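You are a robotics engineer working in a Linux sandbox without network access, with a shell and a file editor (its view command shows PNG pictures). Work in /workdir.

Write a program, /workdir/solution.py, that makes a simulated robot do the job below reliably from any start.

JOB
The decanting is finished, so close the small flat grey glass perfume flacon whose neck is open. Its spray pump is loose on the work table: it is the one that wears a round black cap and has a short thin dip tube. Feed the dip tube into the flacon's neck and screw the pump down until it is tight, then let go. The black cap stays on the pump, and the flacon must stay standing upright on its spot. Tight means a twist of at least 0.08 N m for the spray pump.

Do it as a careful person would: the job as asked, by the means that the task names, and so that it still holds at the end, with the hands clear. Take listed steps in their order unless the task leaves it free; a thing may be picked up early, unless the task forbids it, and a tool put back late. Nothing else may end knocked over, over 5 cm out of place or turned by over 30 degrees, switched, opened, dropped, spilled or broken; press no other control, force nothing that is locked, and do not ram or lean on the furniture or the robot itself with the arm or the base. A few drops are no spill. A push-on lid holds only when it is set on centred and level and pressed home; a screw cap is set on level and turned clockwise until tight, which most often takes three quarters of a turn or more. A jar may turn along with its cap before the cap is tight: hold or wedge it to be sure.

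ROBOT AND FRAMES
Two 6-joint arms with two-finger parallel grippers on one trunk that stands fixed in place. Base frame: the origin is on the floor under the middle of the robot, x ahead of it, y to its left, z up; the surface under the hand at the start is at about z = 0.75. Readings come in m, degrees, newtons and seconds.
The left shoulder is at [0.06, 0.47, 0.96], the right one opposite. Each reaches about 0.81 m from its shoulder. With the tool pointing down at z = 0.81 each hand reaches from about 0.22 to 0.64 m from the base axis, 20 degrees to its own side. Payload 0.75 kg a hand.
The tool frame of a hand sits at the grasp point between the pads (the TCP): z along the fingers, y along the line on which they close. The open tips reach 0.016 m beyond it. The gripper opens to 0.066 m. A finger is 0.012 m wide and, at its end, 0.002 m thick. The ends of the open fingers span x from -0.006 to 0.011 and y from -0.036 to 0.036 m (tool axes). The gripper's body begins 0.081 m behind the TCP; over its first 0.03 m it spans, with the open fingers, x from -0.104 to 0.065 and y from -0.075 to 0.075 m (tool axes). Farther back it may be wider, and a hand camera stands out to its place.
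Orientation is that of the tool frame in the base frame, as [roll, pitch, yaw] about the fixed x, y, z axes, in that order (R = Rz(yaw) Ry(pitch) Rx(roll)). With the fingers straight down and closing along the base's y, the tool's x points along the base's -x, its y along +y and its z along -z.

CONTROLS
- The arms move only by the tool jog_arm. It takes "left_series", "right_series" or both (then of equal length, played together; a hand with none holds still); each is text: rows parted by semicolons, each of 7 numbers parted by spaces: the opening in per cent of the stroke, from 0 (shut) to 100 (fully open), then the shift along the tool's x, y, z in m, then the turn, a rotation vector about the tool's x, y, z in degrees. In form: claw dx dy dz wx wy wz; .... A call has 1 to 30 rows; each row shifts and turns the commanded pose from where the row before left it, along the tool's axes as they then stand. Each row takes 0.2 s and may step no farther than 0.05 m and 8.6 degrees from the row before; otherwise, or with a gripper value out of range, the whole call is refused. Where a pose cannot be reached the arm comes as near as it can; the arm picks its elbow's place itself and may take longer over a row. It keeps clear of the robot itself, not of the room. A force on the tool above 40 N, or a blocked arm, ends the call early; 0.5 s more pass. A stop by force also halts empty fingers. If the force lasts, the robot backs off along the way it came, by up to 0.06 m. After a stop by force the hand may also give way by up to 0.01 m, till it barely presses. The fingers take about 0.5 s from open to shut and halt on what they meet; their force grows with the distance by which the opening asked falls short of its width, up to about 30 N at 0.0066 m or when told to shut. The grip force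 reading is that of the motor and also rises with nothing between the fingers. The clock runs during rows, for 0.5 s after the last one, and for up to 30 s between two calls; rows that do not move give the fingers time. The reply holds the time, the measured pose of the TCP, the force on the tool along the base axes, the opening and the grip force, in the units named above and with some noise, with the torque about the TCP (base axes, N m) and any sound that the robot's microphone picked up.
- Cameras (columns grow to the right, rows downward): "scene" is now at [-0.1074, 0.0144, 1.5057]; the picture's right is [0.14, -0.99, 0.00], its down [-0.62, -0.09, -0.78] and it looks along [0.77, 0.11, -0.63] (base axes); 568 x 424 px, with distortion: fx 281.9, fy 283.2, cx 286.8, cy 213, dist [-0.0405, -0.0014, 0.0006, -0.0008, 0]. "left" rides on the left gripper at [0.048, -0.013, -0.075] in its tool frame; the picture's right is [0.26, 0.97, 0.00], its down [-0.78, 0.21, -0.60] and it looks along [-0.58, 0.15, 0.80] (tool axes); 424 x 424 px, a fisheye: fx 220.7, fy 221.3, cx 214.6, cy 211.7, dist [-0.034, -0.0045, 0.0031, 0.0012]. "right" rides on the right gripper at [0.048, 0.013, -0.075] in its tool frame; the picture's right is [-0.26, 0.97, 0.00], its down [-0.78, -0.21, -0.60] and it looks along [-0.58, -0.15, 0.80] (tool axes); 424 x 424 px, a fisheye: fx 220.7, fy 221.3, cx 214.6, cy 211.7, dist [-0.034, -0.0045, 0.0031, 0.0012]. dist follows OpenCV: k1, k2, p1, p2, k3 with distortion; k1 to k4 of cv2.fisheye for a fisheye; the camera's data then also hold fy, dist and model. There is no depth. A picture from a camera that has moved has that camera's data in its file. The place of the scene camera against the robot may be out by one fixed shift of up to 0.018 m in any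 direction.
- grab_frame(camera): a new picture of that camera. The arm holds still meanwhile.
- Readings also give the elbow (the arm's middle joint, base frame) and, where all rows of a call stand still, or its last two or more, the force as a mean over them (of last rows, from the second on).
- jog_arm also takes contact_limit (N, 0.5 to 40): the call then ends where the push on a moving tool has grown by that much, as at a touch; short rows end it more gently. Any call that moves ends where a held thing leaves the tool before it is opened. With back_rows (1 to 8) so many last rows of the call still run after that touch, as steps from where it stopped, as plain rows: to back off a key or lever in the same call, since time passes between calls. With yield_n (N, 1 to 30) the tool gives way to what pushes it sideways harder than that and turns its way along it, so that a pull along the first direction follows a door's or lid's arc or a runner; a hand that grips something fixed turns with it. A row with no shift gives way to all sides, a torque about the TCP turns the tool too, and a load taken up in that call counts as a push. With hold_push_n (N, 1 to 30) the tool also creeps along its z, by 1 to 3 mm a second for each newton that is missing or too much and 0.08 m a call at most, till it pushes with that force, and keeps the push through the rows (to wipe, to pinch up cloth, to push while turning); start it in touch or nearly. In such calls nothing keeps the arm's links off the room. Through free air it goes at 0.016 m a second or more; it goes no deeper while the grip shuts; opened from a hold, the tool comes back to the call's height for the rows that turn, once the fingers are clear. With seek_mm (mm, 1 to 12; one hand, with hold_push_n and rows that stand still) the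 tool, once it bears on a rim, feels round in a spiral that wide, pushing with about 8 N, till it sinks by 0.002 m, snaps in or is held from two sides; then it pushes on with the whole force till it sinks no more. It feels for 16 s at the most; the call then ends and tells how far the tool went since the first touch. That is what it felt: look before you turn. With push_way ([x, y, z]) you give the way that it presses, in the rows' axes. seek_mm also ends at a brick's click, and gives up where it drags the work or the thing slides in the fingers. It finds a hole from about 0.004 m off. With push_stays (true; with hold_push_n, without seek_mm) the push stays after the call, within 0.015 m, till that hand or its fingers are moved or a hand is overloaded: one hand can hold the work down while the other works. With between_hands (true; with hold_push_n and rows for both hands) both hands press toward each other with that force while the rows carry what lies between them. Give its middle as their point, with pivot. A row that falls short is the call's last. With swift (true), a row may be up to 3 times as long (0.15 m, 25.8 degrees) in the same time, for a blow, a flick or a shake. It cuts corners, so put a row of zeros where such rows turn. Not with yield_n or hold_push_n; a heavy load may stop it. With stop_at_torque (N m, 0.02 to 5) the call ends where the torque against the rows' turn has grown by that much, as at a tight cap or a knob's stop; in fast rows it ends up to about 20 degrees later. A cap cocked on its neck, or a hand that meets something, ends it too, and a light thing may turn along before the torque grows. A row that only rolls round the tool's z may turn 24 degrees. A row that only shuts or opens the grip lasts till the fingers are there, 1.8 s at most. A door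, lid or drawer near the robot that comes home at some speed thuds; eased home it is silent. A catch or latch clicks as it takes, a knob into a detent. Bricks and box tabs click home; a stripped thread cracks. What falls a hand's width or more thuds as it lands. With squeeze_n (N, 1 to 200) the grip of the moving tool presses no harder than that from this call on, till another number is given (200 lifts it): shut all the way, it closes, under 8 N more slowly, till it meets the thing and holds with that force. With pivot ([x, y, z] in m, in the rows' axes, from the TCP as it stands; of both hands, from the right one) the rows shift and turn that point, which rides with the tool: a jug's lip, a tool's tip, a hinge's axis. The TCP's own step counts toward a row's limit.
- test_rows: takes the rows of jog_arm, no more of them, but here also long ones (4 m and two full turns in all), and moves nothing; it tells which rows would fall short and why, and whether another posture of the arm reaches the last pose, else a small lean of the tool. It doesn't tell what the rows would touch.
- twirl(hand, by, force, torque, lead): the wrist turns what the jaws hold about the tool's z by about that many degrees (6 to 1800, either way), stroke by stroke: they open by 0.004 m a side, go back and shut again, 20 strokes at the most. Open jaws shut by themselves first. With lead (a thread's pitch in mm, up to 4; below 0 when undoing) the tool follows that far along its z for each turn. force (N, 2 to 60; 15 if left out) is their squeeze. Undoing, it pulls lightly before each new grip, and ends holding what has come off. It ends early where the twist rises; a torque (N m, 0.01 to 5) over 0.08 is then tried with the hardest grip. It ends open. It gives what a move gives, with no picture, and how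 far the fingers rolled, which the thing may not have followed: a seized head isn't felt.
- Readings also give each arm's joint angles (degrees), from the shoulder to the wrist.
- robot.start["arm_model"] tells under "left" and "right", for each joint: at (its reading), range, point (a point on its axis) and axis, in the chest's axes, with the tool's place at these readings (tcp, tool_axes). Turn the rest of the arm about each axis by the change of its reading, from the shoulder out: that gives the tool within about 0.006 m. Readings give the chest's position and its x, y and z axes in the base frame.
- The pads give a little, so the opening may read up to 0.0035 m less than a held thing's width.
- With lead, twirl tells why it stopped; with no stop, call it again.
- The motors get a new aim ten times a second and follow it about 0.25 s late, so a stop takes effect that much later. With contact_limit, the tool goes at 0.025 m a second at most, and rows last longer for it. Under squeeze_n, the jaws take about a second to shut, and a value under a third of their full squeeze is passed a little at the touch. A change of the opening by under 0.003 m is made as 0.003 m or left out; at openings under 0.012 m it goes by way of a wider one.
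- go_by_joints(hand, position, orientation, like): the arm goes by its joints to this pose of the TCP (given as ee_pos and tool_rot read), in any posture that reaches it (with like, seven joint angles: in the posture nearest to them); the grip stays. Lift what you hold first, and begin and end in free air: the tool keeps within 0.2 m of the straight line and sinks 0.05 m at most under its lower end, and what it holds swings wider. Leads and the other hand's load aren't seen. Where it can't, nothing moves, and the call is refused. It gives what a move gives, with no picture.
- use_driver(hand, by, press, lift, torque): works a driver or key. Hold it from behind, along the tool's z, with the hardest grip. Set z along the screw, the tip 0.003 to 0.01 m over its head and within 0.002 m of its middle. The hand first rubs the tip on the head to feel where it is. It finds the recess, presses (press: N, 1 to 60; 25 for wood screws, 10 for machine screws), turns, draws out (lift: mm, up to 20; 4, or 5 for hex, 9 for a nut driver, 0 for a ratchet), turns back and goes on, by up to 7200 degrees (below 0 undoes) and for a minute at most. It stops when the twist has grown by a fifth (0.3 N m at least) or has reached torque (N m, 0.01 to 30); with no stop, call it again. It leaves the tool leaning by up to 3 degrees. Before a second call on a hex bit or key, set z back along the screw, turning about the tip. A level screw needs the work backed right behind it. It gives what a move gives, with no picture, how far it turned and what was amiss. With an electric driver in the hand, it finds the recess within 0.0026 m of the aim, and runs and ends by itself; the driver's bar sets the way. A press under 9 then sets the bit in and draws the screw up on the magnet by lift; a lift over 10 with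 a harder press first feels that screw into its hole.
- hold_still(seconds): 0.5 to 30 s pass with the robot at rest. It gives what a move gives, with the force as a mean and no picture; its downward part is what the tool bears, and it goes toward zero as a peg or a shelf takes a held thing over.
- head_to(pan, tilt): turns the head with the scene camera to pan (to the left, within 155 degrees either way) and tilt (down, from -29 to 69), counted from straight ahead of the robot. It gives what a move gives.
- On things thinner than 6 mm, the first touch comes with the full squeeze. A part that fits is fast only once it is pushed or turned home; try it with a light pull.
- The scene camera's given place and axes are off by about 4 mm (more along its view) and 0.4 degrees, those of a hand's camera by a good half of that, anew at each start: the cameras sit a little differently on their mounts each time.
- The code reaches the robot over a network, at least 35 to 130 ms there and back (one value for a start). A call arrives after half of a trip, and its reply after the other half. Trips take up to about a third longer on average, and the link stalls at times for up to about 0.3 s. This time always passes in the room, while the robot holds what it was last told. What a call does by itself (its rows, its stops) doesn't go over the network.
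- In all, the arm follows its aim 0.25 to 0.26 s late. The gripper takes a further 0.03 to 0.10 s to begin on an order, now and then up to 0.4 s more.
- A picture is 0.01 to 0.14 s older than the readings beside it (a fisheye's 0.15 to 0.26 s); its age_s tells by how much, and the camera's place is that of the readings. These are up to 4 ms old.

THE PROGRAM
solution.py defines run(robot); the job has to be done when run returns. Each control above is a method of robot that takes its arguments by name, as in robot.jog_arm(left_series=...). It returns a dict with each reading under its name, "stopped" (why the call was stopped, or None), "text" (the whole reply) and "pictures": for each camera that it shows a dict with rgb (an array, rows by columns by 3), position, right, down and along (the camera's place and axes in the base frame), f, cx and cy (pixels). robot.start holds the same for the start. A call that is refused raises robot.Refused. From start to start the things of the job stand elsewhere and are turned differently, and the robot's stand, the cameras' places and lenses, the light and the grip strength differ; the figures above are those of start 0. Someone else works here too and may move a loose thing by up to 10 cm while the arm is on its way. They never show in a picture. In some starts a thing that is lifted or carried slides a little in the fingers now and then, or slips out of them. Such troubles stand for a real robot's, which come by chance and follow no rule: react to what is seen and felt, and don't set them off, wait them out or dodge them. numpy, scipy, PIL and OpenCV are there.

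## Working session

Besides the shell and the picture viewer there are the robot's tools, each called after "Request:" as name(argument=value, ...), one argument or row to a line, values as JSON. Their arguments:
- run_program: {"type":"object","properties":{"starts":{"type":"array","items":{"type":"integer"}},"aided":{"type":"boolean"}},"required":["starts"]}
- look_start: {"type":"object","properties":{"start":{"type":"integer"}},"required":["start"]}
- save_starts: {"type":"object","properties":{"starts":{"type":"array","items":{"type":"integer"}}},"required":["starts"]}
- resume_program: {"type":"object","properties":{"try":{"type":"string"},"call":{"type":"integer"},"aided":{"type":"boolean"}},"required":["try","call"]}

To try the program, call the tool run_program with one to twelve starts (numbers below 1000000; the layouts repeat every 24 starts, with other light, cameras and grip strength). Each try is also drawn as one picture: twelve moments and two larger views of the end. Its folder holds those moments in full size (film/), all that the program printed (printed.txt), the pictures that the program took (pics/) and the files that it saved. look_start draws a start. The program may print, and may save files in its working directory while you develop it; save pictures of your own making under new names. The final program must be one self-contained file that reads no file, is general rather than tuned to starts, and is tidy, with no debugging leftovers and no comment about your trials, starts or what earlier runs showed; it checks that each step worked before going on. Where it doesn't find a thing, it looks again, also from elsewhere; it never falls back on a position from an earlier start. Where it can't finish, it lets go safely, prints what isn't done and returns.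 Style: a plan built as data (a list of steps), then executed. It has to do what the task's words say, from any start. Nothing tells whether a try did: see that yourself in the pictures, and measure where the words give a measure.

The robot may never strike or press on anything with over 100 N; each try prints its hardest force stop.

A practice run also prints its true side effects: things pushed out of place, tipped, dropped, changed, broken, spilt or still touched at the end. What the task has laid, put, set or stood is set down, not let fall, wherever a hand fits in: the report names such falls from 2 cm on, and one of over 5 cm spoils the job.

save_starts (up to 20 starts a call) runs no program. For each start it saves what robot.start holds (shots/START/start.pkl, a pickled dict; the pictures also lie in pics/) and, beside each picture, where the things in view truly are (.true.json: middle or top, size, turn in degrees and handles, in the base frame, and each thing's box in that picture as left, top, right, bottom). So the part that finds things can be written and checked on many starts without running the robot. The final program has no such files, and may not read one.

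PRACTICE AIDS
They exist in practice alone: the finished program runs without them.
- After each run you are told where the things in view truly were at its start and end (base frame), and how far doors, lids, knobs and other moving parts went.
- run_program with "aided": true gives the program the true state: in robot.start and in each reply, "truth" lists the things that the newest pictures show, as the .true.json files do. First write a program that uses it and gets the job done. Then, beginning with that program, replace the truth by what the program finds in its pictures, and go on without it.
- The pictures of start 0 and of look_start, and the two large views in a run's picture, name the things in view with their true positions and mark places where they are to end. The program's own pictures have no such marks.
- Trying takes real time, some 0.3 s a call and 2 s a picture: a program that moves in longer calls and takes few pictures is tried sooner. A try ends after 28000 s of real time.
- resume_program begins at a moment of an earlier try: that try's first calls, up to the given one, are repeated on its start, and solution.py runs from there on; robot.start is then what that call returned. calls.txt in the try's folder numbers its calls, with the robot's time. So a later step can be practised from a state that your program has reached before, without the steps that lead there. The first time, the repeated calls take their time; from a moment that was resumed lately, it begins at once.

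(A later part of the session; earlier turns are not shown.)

Request:
run_program(
  starts=[72,73,74,75,76,77,78,79,80,81,82,83],
  aided=true,
)

```text
start 72: the program ran to its end; ended at 117 s after 59 calls; force stops 0; side effects: none; picture: runs/031_start72/film.png
truly, at the start (base frame, m): small perfume flacon middle [0.462, -0.038, 0.776], turned -108.0 degrees; round flacon cap middle [0.524, -0.03, 0.76], turned -114.0 degrees; test tube middle [0.653, 0.117, 0.832], turned 90.0 degrees; test tube middle [0.652, 0.092, 0.832], turned 90.0 degrees; test tube middle [0.65, 0.067, 0.832], turned 90.0 degrees; test tube middle [0.648, 0.042, 0.832], turned 90.0 degrees; test tube middle [0.646, 0.017, 0.832], turned 90.0 degrees; toner cap middle [0.651, -0.314, 0.918], turned 178.0 degrees; white wiping cloth middle [0.525, 0.37, 0.754], its own corners [[0.588, 0.313, 0.754], [0.571, 0.442, 0.754], [0.462, 0.427, 0.754], [0.48, 0.298, 0.755]], 100% lying open; large storage basket middle [0.526, 0.432, 0.83], turned 89.0 degrees; flacon cap middle [0.633, -0.121, 0.764], turned 84.0 degrees; test tube rack middle [0.663, 0.054, 0.786], turned 86.0 degrees; flacon cap middle [0.629, -0.229, 0.764], turned 93.0 degrees; toner bottle middle [0.651, -0.314, 0.835], turned 178.0 degrees; slim glass vial middle [0.68, 0.296, 0.819], turned 88.0 degrees; dropper cap middle [0.696, -0.051, 0.806], turned 125.0 degrees
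truly, at the end (base frame, m): small perfume flacon middle [0.462, -0.038, 0.776], turned -108.0 degrees; spray pump middle [0.501, -0.02, 0.76], turned -114.0 degrees; round flacon cap middle [0.524, -0.03, 0.76], turned -114.0 degrees; flacon cap middle [0.633, -0.121, 0.764], turned 84.0 degrees; flacon cap middle [0.629, -0.229, 0.764], turned 93.0 degrees; test tube middle [0.646, 0.017, 0.832], turned 90.0 degrees; test tube middle [0.648, 0.042, 0.832], turned 90.0 degrees; black perfume flacon middle [0.686, -0.127, 0.764], turned 84.0 degrees; dropper cap middle [0.696, -0.051, 0.806], turned 125.0 degrees; dropper bottle middle [0.696, -0.051, 0.785], turned 125.0 degrees; test tube middle [0.65, 0.067, 0.832], turned 90.0 degrees; test tube rack middle [0.663, 0.054, 0.786], turned 86.0 degrees; green perfume flacon middle [0.681, -0.226, 0.764], turned 93.0 degrees; dropper cap middle [0.716, -0.016, 0.804], turned 120.0 degrees; test tube middle [0.652, 0.092, 0.832], turned 90.0 degrees; toner bottle middle [0.651, -0.314, 0.835], turned 178.0 degrees
26

start 73: the program ran to its end; ended at 112 s after 58 calls; force stops 0; side effects: none; picture: runs/031_start73/film.png
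truly, at the start (base frame, m): small perfume flacon middle [0.37, -0.11, 0.776], turned -68.0 degrees; round flacon cap middle [0.474, 0.02, 0.76], turned -114.0 degrees; toner cap middle [0.601, -0.264, 0.918], turned 178.0 degrees; test tube middle [0.598, 0.092, 0.832], turned 90.0 degrees; test tube middle [0.6, 0.117, 0.832], turned 90.0 degrees; test tube middle [0.596, 0.067, 0.832], turned 90.0 degrees; test tube middle [0.602, 0.142, 0.832], turned 90.0 degrees; test tube middle [0.603, 0.167, 0.832], turned 90.0 degrees; square sample cap middle [0.632, 0.165, 0.838], turned 98.0 degrees; test tube rack middle [0.613, 0.104, 0.786], turned 86.0 degrees; toner bottle middle [0.601, -0.264, 0.835], turned 178.0 degrees; dropper cap middle [0.647, 0.0, 0.806], turned 125.0 degrees; flacon cap middle [0.583, -0.071, 0.764], turned 84.0 degrees; dropper cap middle [0.666, 0.035, 0.804], turned 120.0 degrees; flacon cap middle [0.579, -0.179, 0.764], turned 93.0 degrees; dropper bottle middle [0.647, 0.0, 0.785], turned 125.0 degrees
truly, at the end (base frame, m): small perfume flacon middle [0.37, -0.11, 0.776], turned -68.0 degrees; flacon cap middle [0.579, -0.179, 0.764], turned 93.0 degrees; round flacon cap middle [0.474, 0.02, 0.76], turned -114.0 degrees; toner cap middle [0.601, -0.264, 0.918], turned 178.0 degrees; flacon cap middle [0.583, -0.071, 0.764], turned 84.0 degrees; toner bottle middle [0.601, -0.264, 0.835], turned 178.0 degrees; sample cap middle [0.633, -0.239, 0.815], turned 90.0 degrees; green perfume flacon middle [0.631, -0.176, 0.764], turned 93.0 degrees; white-capped sample tube middle [0.633, -0.239, 0.781], turned 90.0 degrees; sample cap middle [0.642, -0.261, 0.814], turned 90.0 degrees; yellow-capped sample tube middle [0.642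, -0.261, 0.781], turned 90.0 degrees; large storage basket middle [0.476, 0.482, 0.83], turned 89.0 degrees; black perfume flacon middle [0.636, -0.077, 0.764], turned 84.0 degrees; wide frosted sample tube middle [0.658, -0.26, 0.78], turned 90.0 degrees; dropper cap middle [0.647, 0.0, 0.806], turned 125.0 degrees; test tube middle [0.596, 0.067, 0.832], turned 90.0 degrees
26

start 74: the program ran to its end; ended at 93 s after 59 calls; force stops 0; side effects: none; picture: runs/031_start74/film.png
truly, at the start (base frame, m): small perfume flacon middle [0.291, -0.074, 0.776], turned -40.0 degrees; round flacon cap middle [0.474, 0.02, 0.76], turned -114.0 degrees; toner cap middle [0.601, -0.264, 0.918], turned 178.0 degrees; test tube middle [0.598, 0.092, 0.832], turned 90.0 degrees; test tube middle [0.596, 0.067, 0.832], turned 90.0 degrees; test tube middle [0.6, 0.117, 0.832], turned 90.0 degrees; test tube middle [0.602, 0.142, 0.832], turned 90.0 degrees; test tube middle [0.603, 0.167, 0.832], turned 90.0 degrees; flacon cap middle [0.579, -0.179, 0.764], turned 93.0 degrees; toner bottle middle [0.601, -0.264, 0.835], turned 178.0 degrees; square sample cap middle [0.632, 0.165, 0.838], turned 98.0 degrees; flacon cap middle [0.583, -0.071, 0.764], turned 84.0 degrees; test tube rack middle [0.613, 0.104, 0.786], turned 86.0 degrees; sample cap middle [0.633, -0.239, 0.815], turned 90.0 degrees; dropper cap middle [0.646, -0.001, 0.806], turned 125.0 degrees; dropper cap middle [0.666, 0.034, 0.804], turned 120.0 degrees
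truly, at the end (base frame, m): small perfume flacon middle [0.291, -0.074, 0.776], turned -40.0 degrees; spray pump middle [0.451, 0.03, 0.76], turned -114.0 degrees; round flacon cap middle [0.474, 0.02, 0.76], turned -114.0 degrees; large storage basket middle [0.476, 0.482, 0.83], turned 89.0 degrees; flacon cap middle [0.579, -0.179, 0.764], turned 93.0 degrees; flacon cap middle [0.583, -0.071, 0.764], turned 84.0 degrees; toner cap middle [0.601, -0.264, 0.918], turned 178.0 degrees; toner bottle middle [0.601, -0.264, 0.835], turned 178.0 degrees; test tube middle [0.596, 0.067, 0.832], turned 90.0 degrees; sample cap middle [0.633, -0.239, 0.815], turned 90.0 degrees; green perfume flacon middle [0.631, -0.176, 0.764], turned 93.0 degrees; white-capped sample tube middle [0.633, -0.239, 0.781], turned 90.0 degrees; black perfume flacon middle [0.636, -0.077, 0.764], turned 84.0 degrees; test tube middle [0.598, 0.092, 0.832], turned 90.0 degrees; sample cap middle [0.642, -0.261, 0.814], turned 90.0 degrees; dropper cap middle [0.646, -0.001, 0.806], turned 125.0 degrees
26

start 75: the program ran to its end; ended at 125 s after 59 calls; force stops 0; side effects: none; picture: runs/031_start75/film.png
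truly, at the start (base frame, m): small perfume flacon middle [0.439, 0.066, 0.776], turned -93.0 degrees; test tube middle [0.603, 0.217, 0.832], turned 90.0 degrees; test tube middle [0.602, 0.192, 0.832], turned 90.0 degrees; test tube middle [0.6, 0.167, 0.832], turned 90.0 degrees; test tube middle [0.598, 0.142, 0.832], turned 90.0 degrees; test tube middle [0.596, 0.117, 0.832], turned 90.0 degrees; spray pump middle [0.474, 0.082, 0.76], turned -164.0 degrees; round flacon cap middle [0.481, 0.058, 0.76], turned -164.0 degrees; test tube rack middle [0.613, 0.154, 0.786], turned 86.0 degrees; white wiping cloth middle [0.475, 0.47, 0.754], its own corners [[0.538, 0.413, 0.754], [0.521, 0.542, 0.754], [0.412, 0.527, 0.754], [0.43, 0.398, 0.755]], 100% lying open; slim glass vial middle [0.63, 0.396, 0.819], turned 88.0 degrees; slim glass vial middle [0.631, 0.414, 0.819], turned 88.0 degrees; dropper cap middle [0.646, 0.049, 0.806], turned 125.0 degrees; large storage basket middle [0.476, 0.532, 0.83], turned 89.0 degrees; dropper cap middle [0.666, 0.084, 0.804], turned 120.0 degrees; slim glass vial middle [0.633, 0.433, 0.819], turned 88.0 degrees
truly, at the end (base frame, m): small perfume flacon middle [0.439, 0.066, 0.776], turned -93.0 degrees; spray pump middle [0.474, 0.082, 0.76], turned -164.0 degrees; round flacon cap middle [0.481, 0.058, 0.76], turned -164.0 degrees; test tube middle [0.596, 0.117, 0.832], turned 90.0 degrees; flacon cap middle [0.583, -0.021, 0.764], turned 84.0 degrees; test tube middle [0.598, 0.142, 0.832], turned 90.0 degrees; test tube middle [0.6, 0.167, 0.832], turned 90.0 degrees; dropper cap middle [0.646, 0.049, 0.806], turned 125.0 degrees; wide sample cap middle [0.627, 0.14, 0.82], turned 90.0 degrees; test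 tube rack middle [0.613, 0.154, 0.786], turned 86.0 degrees; test tube middle [0.602, 0.192, 0.832], turned 90.0 degrees; gold-capped sample vial middle [0.627, 0.14, 0.787], turned 90.0 degrees; dropper bottle middle [0.646, 0.049, 0.785], turned 125.0 degrees; flacon cap middle [0.579, -0.129, 0.764], turned 93.0 degrees; black perfume flacon middle [0.636, -0.027, 0.764], turned 84.0 degrees; test tube middle [0.603, 0.217, 0.832], turned 90.0 degrees
26

start 76: the program ran to its end; ended at 117 s after 57 calls; force stops 0; side effects: none; picture: runs/031_start76/film.png
truly, at the start (base frame, m): small perfume flacon middle [0.444, 0.059, 0.776], turned 131.0 degrees; test tube middle [0.653, 0.217, 0.832], turned 90.0 degrees; test tube middle [0.652, 0.192, 0.832], turned 90.0 degrees; test tube middle [0.65, 0.167, 0.832], turned 90.0 degrees; round flacon cap middle [0.524, 0.07, 0.76], turned -114.0 degrees; test tube middle [0.648, 0.142, 0.832], turned 90.0 degrees; test tube middle [0.646, 0.117, 0.832], turned 90.0 degrees; large storage basket middle [0.526, 0.532, 0.83], turned 89.0 degrees; white wiping cloth middle [0.525, 0.47, 0.754], its own corners [[0.588, 0.413, 0.754], [0.571, 0.542, 0.754], [0.462, 0.527, 0.754], [0.48, 0.398, 0.755]], 100% lying open; toner cap middle [0.651, -0.214, 0.918], turned 178.0 degrees; test tube rack middle [0.663, 0.154, 0.786], turned 86.0 degrees
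truly, at the end (base frame, m): small perfume flacon middle [0.444, 0.059, 0.776], turned 131.0 degrees; spray pump middle [0.501, 0.08, 0.76], turned -114.0 degrees; round flacon cap middle [0.524, 0.07, 0.76], turned -114.0 degrees; flacon cap middle [0.633, -0.021, 0.764], turned 84.0 degrees; test tube middle [0.646, 0.117, 0.832], turned 90.0 degrees; test tube middle [0.648, 0.142, 0.832], turned 90.0 degrees; test tube middle [0.65, 0.167, 0.832], turned 90.0 degrees; dropper cap middle [0.696, 0.049, 0.806], turned 125.0 degrees; flacon cap middle [0.629, -0.129, 0.764], turned 93.0 degrees; test tube rack middle [0.663, 0.154, 0.786], turned 86.0 degrees; dropper bottle middle [0.696, 0.049, 0.785], turned 125.0 degrees; test tube middle [0.652, 0.192, 0.832], turned 90.0 degrees; black perfume flacon middle [0.686, -0.027, 0.764], turned 84.0 degrees; dropper cap middle [0.716, 0.084, 0.804], turned 120.0 degrees; test tube middle [0.653, 0.217, 0.832], turned 90.0 degrees; dropper bottle middle [0.716, 0.084, 0.783], turned 120.0 degrees
26

start 77: the program ran to its end; ended at 124 s after 60 calls; force stops 0; side effects: none; picture: runs/031_start77/film.png
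truly, at the start (base frame, m): small perfume flacon middle [0.419, -0.123, 0.776], turned -173.0 degrees; round flacon cap middle [0.524, -0.03, 0.76], turned -114.0 degrees; toner cap middle [0.651, -0.314, 0.918], turned 178.0 degrees; test tube middle [0.65, 0.067, 0.832], turned 90.0 degrees; test tube middle [0.648, 0.042, 0.832], turned 90.0 degrees; test tube middle [0.652, 0.092, 0.832], turned 90.0 degrees; test tube middle [0.646, 0.017, 0.832], turned 90.0 degrees; test tube middle [0.653, 0.117, 0.832], turned 90.0 degrees; toner bottle middle [0.651, -0.314, 0.835], turned 178.0 degrees; test tube rack middle [0.663, 0.054, 0.786], turned 86.0 degrees; flacon cap middle [0.629, -0.229, 0.764], turned 93.0 degrees; sample cap middle [0.683, -0.289, 0.815], turned 90.0 degrees; flacon cap middle [0.633, -0.121, 0.764], turned 84.0 degrees; dropper cap middle [0.697, -0.05, 0.806], turned 125.0 degrees; white wiping cloth middle [0.525, 0.37, 0.754], its own corners [[0.588, 0.314, 0.754], [0.57, 0.442, 0.754], [0.461, 0.427, 0.754], [0.479, 0.298, 0.755]], 100% lying open; dropper cap middle [0.716, -0.015, 0.804], turned 120.0 degrees
truly, at the end (base frame, m): small perfume flacon middle [0.419, -0.123, 0.776], turned -173.0 degrees; spray pump middle [0.501, -0.019, 0.76], turned -114.0 degrees; round flacon cap middle [0.524, -0.03, 0.76], turned -114.0 degrees; flacon cap middle [0.633, -0.121, 0.764], turned 84.0 degrees; flacon cap middle [0.629, -0.229, 0.764], turned 93.0 degrees; test tube middle [0.646, 0.017, 0.832], turned 90.0 degrees; toner bottle middle [0.651, -0.314, 0.835], turned 178.0 degrees; black perfume flacon middle [0.686, -0.127, 0.764], turned 84.0 degrees; toner cap middle [0.651, -0.314, 0.918], turned 178.0 degrees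; green perfume flacon middle [0.681, -0.226, 0.764], turned 93.0 degrees; dropper cap middle [0.697, -0.05, 0.806], turned 125.0 degrees; test tube middle [0.648, 0.042, 0.832], turned 90.0 degrees; sample cap middle [0.683, -0.289, 0.815], turned 90.0 degrees; dropper bottle middle [0.697, -0.05, 0.785], turned 125.0 degrees; white-capped sample tube middle [0.683, -0.289, 0.781], turned 90.0 degrees; large storage basket middle [0.526, 0.432, 0.83], turned 89.0 degrees
26

start 78: the program ran to its end; ended at 118 s after 59 calls; force stops 0; side effects: none; picture: runs/031_start78/film.png
truly, at the start (base frame, m): small perfume flacon middle [0.457, 0.043, 0.776], turned -78.0 degrees; toner cap middle [0.601, -0.214, 0.918], turned 178.0 degrees; round flacon cap middle [0.495, 0.095, 0.76], turned 66.0 degrees; toner bottle middle [0.601, -0.214, 0.835], turned 178.0 degrees; test tube middle [0.598, 0.142, 0.832], turned 90.0 degrees; test tube middle [0.6, 0.167, 0.832], turned 90.0 degrees; flacon cap middle [0.579, -0.129, 0.764], turned 93.0 degrees; test tube middle [0.596, 0.117, 0.832], turned 90.0 degrees; test tube middle [0.602, 0.192, 0.832], turned 90.0 degrees; test tube middle [0.603, 0.217, 0.832], turned 90.0 degrees; flacon cap middle [0.583, -0.021, 0.764], turned 84.0 degrees; sample cap middle [0.633, -0.189, 0.815], turned 90.0 degrees; dropper cap middle [0.646, 0.05, 0.806], turned 125.0 degrees; white-capped sample tube middle [0.633, -0.189, 0.781], turned 90.0 degrees; wide sample cap middle [0.658, -0.21, 0.813], turned 90.0 degrees; green perfume flacon middle [0.631, -0.126, 0.764], turned 93.0 degrees
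truly, at the end (base frame, m): small perfume flacon middle [0.457, 0.043, 0.776], turned -78.0 degrees; spray pump middle [0.472, 0.105, 0.76], turned 66.0 degrees; round flacon cap middle [0.495, 0.095, 0.76], turned 66.0 degrees; flacon cap middle [0.583, -0.021, 0.764], turned 84.0 degrees; test tube middle [0.596, 0.117, 0.832], turned 90.0 degrees; flacon cap middle [0.579, -0.129, 0.764], turned 93.0 degrees; test tube middle [0.598, 0.142, 0.832], turned 90.0 degrees; dropper cap middle [0.646, 0.05, 0.806], turned 125.0 degrees; black perfume flacon middle [0.636, -0.027, 0.764], turned 84.0 degrees; dropper bottle middle [0.646, 0.05, 0.785], turned 125.0 degrees; test tube middle [0.6, 0.167, 0.832], turned 90.0 degrees; wide sample cap middle [0.627, 0.14, 0.82], turned 90.0 degrees; dropper cap middle [0.666, 0.085, 0.804], turned 120.0 degrees; test tube rack middle [0.613, 0.154, 0.786], turned 86.0 degrees; gold-capped sample vial middle [0.627, 0.14, 0.787], turned 90.0 degrees; green perfume flacon middle [0.631, -0.126, 0.764], turned 93.0 degrees
26

start 79: the program ran to its end; ended at 106 s after 48 calls; force stops 0; side effects: none; picture: runs/031_start79/film.png
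truly, at the start (base frame, m): small perfume flacon middle [0.559, -0.114, 0.776], turned -80.0 degrees; round flacon cap middle [0.524, 0.02, 0.76], turned -114.0 degrees; test tube middle [0.648, 0.092, 0.832], turned 90.0 degrees; test tube middle [0.65, 0.117, 0.832], turned 90.0 degrees; test tube middle [0.646, 0.067, 0.832], turned 90.0 degrees; toner cap middle [0.651, -0.264, 0.918], turned 178.0 degrees; test tube middle [0.652, 0.142, 0.832], turned 90.0 degrees; test tube middle [0.653, 0.167, 0.832], turned 90.0 degrees; test tube rack middle [0.663, 0.104, 0.786], turned 86.0 degrees; toner bottle middle [0.651, -0.264, 0.835], turned 178.0 degrees; flacon cap middle [0.629, -0.179, 0.764], turned 93.0 degrees; flacon cap middle [0.633, -0.071, 0.764], turned 84.0 degrees; dropper cap middle [0.696, -0.001, 0.806], turned 125.0 degrees; sample cap middle [0.683, -0.239, 0.815], turned 90.0 degrees; dropper cap middle [0.716, 0.034, 0.804], turned 120.0 degrees; white wiping cloth middle [0.525, 0.42, 0.754], its own corners [[0.588, 0.363, 0.754], [0.571, 0.492, 0.754], [0.462, 0.477, 0.754], [0.48, 0.348, 0.755]], 100% lying open
truly, at the end (base frame, m): small perfume flacon middle [0.559, -0.114, 0.776], turned -80.0 degrees; flacon cap middle [0.629, -0.179, 0.764], turned 93.0 degrees; flacon cap middle [0.633, -0.071, 0.764], turned 84.0 degrees; round flacon cap middle [0.524, 0.02, 0.76], turned -114.0 degrees; spray pump middle [0.501, 0.03, 0.76], turned -114.0 degrees; green perfume flacon middle [0.681, -0.176, 0.764], turned 93.0 degrees; toner bottle middle [0.651, -0.264, 0.835], turned 178.0 degrees; black perfume flacon middle [0.686, -0.077, 0.764], turned 84.0 degrees; sample cap middle [0.683, -0.239, 0.815], turned 90.0 degrees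; white-capped sample tube middle [0.683, -0.239, 0.781], turned 90.0 degrees; sample cap middle [0.692, -0.261, 0.814], turned 90.0 degrees; toner cap middle [0.651, -0.264, 0.918], turned 178.0 degrees; yellow-capped sample tube middle [0.692, -0.261, 0.781], turned 90.0 degrees; dropper cap middle [0.696, -0.001, 0.806], turned 125.0 degrees; wide sample cap middle [0.708, -0.26, 0.813], turned 90.0 degrees; dropper bottle middle [0.696, -0.001, 0.785], turned 125.0 degrees
truly, parts that move: silver button slides from 0 (shut) to 3 (open) mm: -0 at the start, -0 to -0 on the way, -0 at the end
21

start 80: the program ran to its end; ended at 116 s after 58 calls; force stops 0; side effects: none; picture: runs/031_start80/film.png
truly, at the start (base frame, m): small perfume flacon middle [0.387, -0.036, 0.776], turned -102.0 degrees; toner cap middle [0.601, -0.264, 0.918], turned 178.0 degrees; round flacon cap middle [0.474, 0.02, 0.76], turned -114.0 degrees; test tube middle [0.602, 0.142, 0.832], turned 90.0 degrees; test tube middle [0.6, 0.117, 0.832], turned 90.0 degrees; test tube middle [0.603, 0.167, 0.832], turned 90.0 degrees; test tube middle [0.598, 0.092, 0.832], turned 90.0 degrees; test tube middle [0.596, 0.067, 0.832], turned 90.0 degrees; toner bottle middle [0.601, -0.264, 0.835], turned 178.0 degrees; flacon cap middle [0.579, -0.179, 0.764], turned 93.0 degrees; flacon cap middle [0.583, -0.071, 0.764], turned 84.0 degrees; sample cap middle [0.633, -0.239, 0.815], turned 90.0 degrees; test tube rack middle [0.613, 0.104, 0.786], turned 86.0 degrees; white-capped sample tube middle [0.633, -0.239, 0.781], turned 90.0 degrees; dropper cap middle [0.646, -0.001, 0.806], turned 125.0 degrees; green perfume flacon middle [0.631, -0.176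, 0.764], turned 93.0 degrees
truly, at the end (base frame, m): small perfume flacon middle [0.387, -0.036, 0.776], turned -102.0 degrees; spray pump middle [0.451, 0.03, 0.76], turned -114.0 degrees; round flacon cap middle [0.474, 0.02, 0.76], turned -114.0 degrees; flacon cap middle [0.583, -0.071, 0.764], turned 84.0 degrees; flacon cap middle [0.579, -0.179, 0.764], turned 93.0 degrees; test tube middle [0.596, 0.067, 0.832], turned 90.0 degrees; test tube middle [0.598, 0.092, 0.832], turned 90.0 degrees; dropper cap middle [0.646, -0.001, 0.806], turned 125.0 degrees; black perfume flacon middle [0.636, -0.077, 0.764], turned 84.0 degrees; test tube middle [0.6, 0.117, 0.832], turned 90.0 degrees; dropper bottle middle [0.646, -0.001, 0.785], turned 125.0 degrees; test tube rack middle [0.613, 0.104, 0.786], turned 86.0 degrees; green perfume flacon middle [0.631, -0.176, 0.764], turned 93.0 degrees; test tube middle [0.602, 0.142, 0.832], turned 90.0 degrees; toner bottle middle [0.601, -0.264, 0.835], turned 178.0 degrees; toner cap middle [0.601, -0.264, 0.918], turned 178.0 degrees
26

start 81: the program ran to its end; ended at 108 s after 58 calls; force stops 0; side effects: none; picture: runs/031_start81/film.png
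truly, at the start (base frame, m): small perfume flacon middle [0.336, -0.07, 0.776], turned -104.0 degrees; toner cap middle [0.601, -0.264, 0.918], turned 178.0 degrees; spray pump middle [0.451, 0.03, 0.76], turned -114.0 degrees; round flacon cap middle [0.474, 0.02, 0.76], turned -114.0 degrees; toner bottle middle [0.601, -0.264, 0.835], turned 178.0 degrees; flacon cap middle [0.579, -0.179, 0.764], turned 93.0 degrees; test tube middle [0.598, 0.092, 0.832], turned 90.0 degrees; test tube middle [0.596, 0.067, 0.832], turned 90.0 degrees; test tube middle [0.6, 0.117, 0.832], turned 90.0 degrees; test tube middle [0.602, 0.142, 0.832], turned 90.0 degrees; sample cap middle [0.633, -0.239, 0.815], turned 90.0 degrees; test tube middle [0.603, 0.167, 0.832], turned 90.0 degrees; flacon cap middle [0.583, -0.071, 0.764], turned 84.0 degrees; square sample cap middle [0.631, 0.14, 0.842], turned 86.0 degrees; white-capped sample tube middle [0.633, -0.239, 0.781], turned 90.0 degrees; square sample cap middle [0.632, 0.165, 0.838], turned 98.0 degrees
truly, at the end (base frame, m): small perfume flacon middle [0.336, -0.07, 0.776], turned -104.0 degrees; spray pump middle [0.451, 0.03, 0.76], turned -114.0 degrees; round flacon cap middle [0.474, 0.02, 0.76], turned -114.0 degrees; flacon cap middle [0.583, -0.071, 0.764], turned 84.0 degrees; flacon cap middle [0.579, -0.179, 0.764], turned 93.0 degrees; test tube middle [0.596, 0.067, 0.832], turned 90.0 degrees; test tube middle [0.598, 0.092, 0.832], turned 90.0 degrees; large storage basket middle [0.476, 0.482, 0.83], turned 89.0 degrees; dropper cap middle [0.646, -0.001, 0.806], turned 125.0 degrees; black perfume flacon middle [0.636, -0.077, 0.764], turned 84.0 degrees; toner bottle middle [0.601, -0.264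, 0.835], turned 178.0 degrees; toner cap middle [0.601, -0.264, 0.918], turned 178.0 degrees; dropper bottle middle [0.646, -0.001, 0.785], turned 125.0 degrees; test tube middle [0.6, 0.117, 0.832], turned 90.0 degrees; green perfume flacon middle [0.631, -0.176, 0.764], turned 93.0 degrees; sample cap middle [0.633, -0.239, 0.815], turned 90.0 degrees
26

start 82: the program ran to its end; ended at 91 s after 57 calls; force stops 0; side effects: none; picture: runs/031_start82/film.png
truly, at the start (base frame, m): small perfume flacon middle [0.441, -0.063, 0.776], turned -121.0 degrees; round flacon cap middle [0.474, 0.02, 0.76], turned -114.0 degrees; toner cap middle [0.601, -0.264, 0.918], turned 178.0 degrees; test tube middle [0.596, 0.067, 0.832], turned 90.0 degrees; test tube middle [0.598, 0.092, 0.832], turned 90.0 degrees; test tube middle [0.6, 0.117, 0.832], turned 90.0 degrees; test tube middle [0.602, 0.142, 0.832], turned 90.0 degrees; test tube middle [0.603, 0.167, 0.832], turned 90.0 degrees; flacon cap middle [0.583, -0.071, 0.764], turned 84.0 degrees; flacon cap middle [0.579, -0.179, 0.764], turned 93.0 degrees; toner bottle middle [0.601, -0.264, 0.835], turned 178.0 degrees; test tube rack middle [0.613, 0.104, 0.786], turned 86.0 degrees
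truly, at the end (base frame, m): small perfume flacon middle [0.441, -0.063, 0.776], turned -121.0 degrees; round flacon cap middle [0.474, 0.02, 0.76], turned -114.0 degrees; spray pump middle [0.451, 0.03, 0.76], turned -114.0 degrees; flacon cap middle [0.583, -0.071, 0.764], turned 84.0 degrees; flacon cap middle [0.579, -0.179, 0.764], turned 93.0 degrees; test tube middle [0.596, 0.067, 0.832], turned 90.0 degrees; dropper cap middle [0.646, -0.001, 0.806], turned 125.0 degrees; black perfume flacon middle [0.636, -0.077, 0.764], turned 84.0 degrees; test tube middle [0.598, 0.092, 0.832], turned 90.0 degrees; dropper bottle middle [0.646, -0.001, 0.785], turned 125.0 degrees; green perfume flacon middle [0.631, -0.176, 0.764], turned 93.0 degrees; test tube middle [0.6, 0.117, 0.832], turned 90.0 degrees; dropper cap middle [0.666, 0.034, 0.804], turned 120.0 degrees; toner bottle middle [0.601, -0.264, 0.835], turned 178.0 degrees; toner cap middle [0.601, -0.264, 0.918], turned 178.0 degrees; test tube rack middle [0.613, 0.104, 0.786], turned 86.0 degrees
26

start 83: the program ran to its end; ended at 117 s after 59 calls; force stops 0; side effects: none; picture: runs/031_start83/film.png
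truly, at the start (base frame, m): small perfume flacon middle [0.309, -0.068, 0.776], turned -147.0 degrees; toner cap middle [0.601, -0.314, 0.918], turned 178.0 degrees; toner bottle middle [0.601, -0.314, 0.835], turned 178.0 degrees; flacon cap middle [0.579, -0.229, 0.764], turned 93.0 degrees; sample cap middle [0.633, -0.289, 0.815], turned 90.0 degrees; round flacon cap middle [0.474, -0.03, 0.76], turned -114.0 degrees; flacon cap middle [0.583, -0.121, 0.764], turned 84.0 degrees; white-capped sample tube middle [0.633, -0.289, 0.781], turned 90.0 degrees; green perfume flacon middle [0.631, -0.226, 0.764], turned 93.0 degrees; black perfume flacon middle [0.636, -0.127, 0.764], turned 84.0 degrees; dropper cap middle [0.646, -0.051, 0.806], turned 125.0 degrees; test tube middle [0.596, 0.017, 0.832], turned 90.0 degrees; test tube middle [0.598, 0.042, 0.832], turned 90.0 degrees; dropper bottle middle [0.646, -0.051, 0.785], turned 125.0 degrees; lettered box lid middle [0.472, -0.554, 0.778], turned 91.0 degrees; dropper cap middle [0.666, -0.016, 0.804], turned 120.0 degrees
truly, at the end (base frame, m): small perfume flacon middle [0.309, -0.068, 0.776], turned -147.0 degrees; spray pump middle [0.451, -0.02, 0.76], turned -114.0 degrees; round flacon cap middle [0.474, -0.03, 0.76], turned -114.0 degrees; flacon cap middle [0.583, -0.121, 0.764], turned 84.0 degrees; large storage basket middle [0.476, 0.432, 0.83], turned 89.0 degrees; test tube middle [0.596, 0.017, 0.832], turned 90.0 degrees; test tube middle [0.598, 0.042, 0.832], turned 90.0 degrees; flacon cap middle [0.579, -0.229, 0.764], turned 93.0 degrees; test tube middle [0.6, 0.067, 0.832], turned 90.0 degrees; sample cap middle [0.515, 0.475, 0.818], turned 90.0 degrees; dropper cap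 middle [0.646, -0.051, 0.806], turned 125.0 degrees; test tube middle [0.602, 0.092, 0.832], turned 90.0 degrees; test tube rack middle [0.613, 0.054, 0.786], turned 86.0 degrees; white wiping cloth middle [0.475, 0.37, 0.754], its own corners [[0.538, 0.313, 0.754], [0.521, 0.442, 0.754], [0.412, 0.427, 0.754], [0.43, 0.298, 0.755]], 100% lying open; dropper bottle middle [0.646, -0.051, 0.785], turned 125.0 degrees; black perfume flacon middle [0.636, -0.127, 0.764], turned 84.0 degrees
26
```

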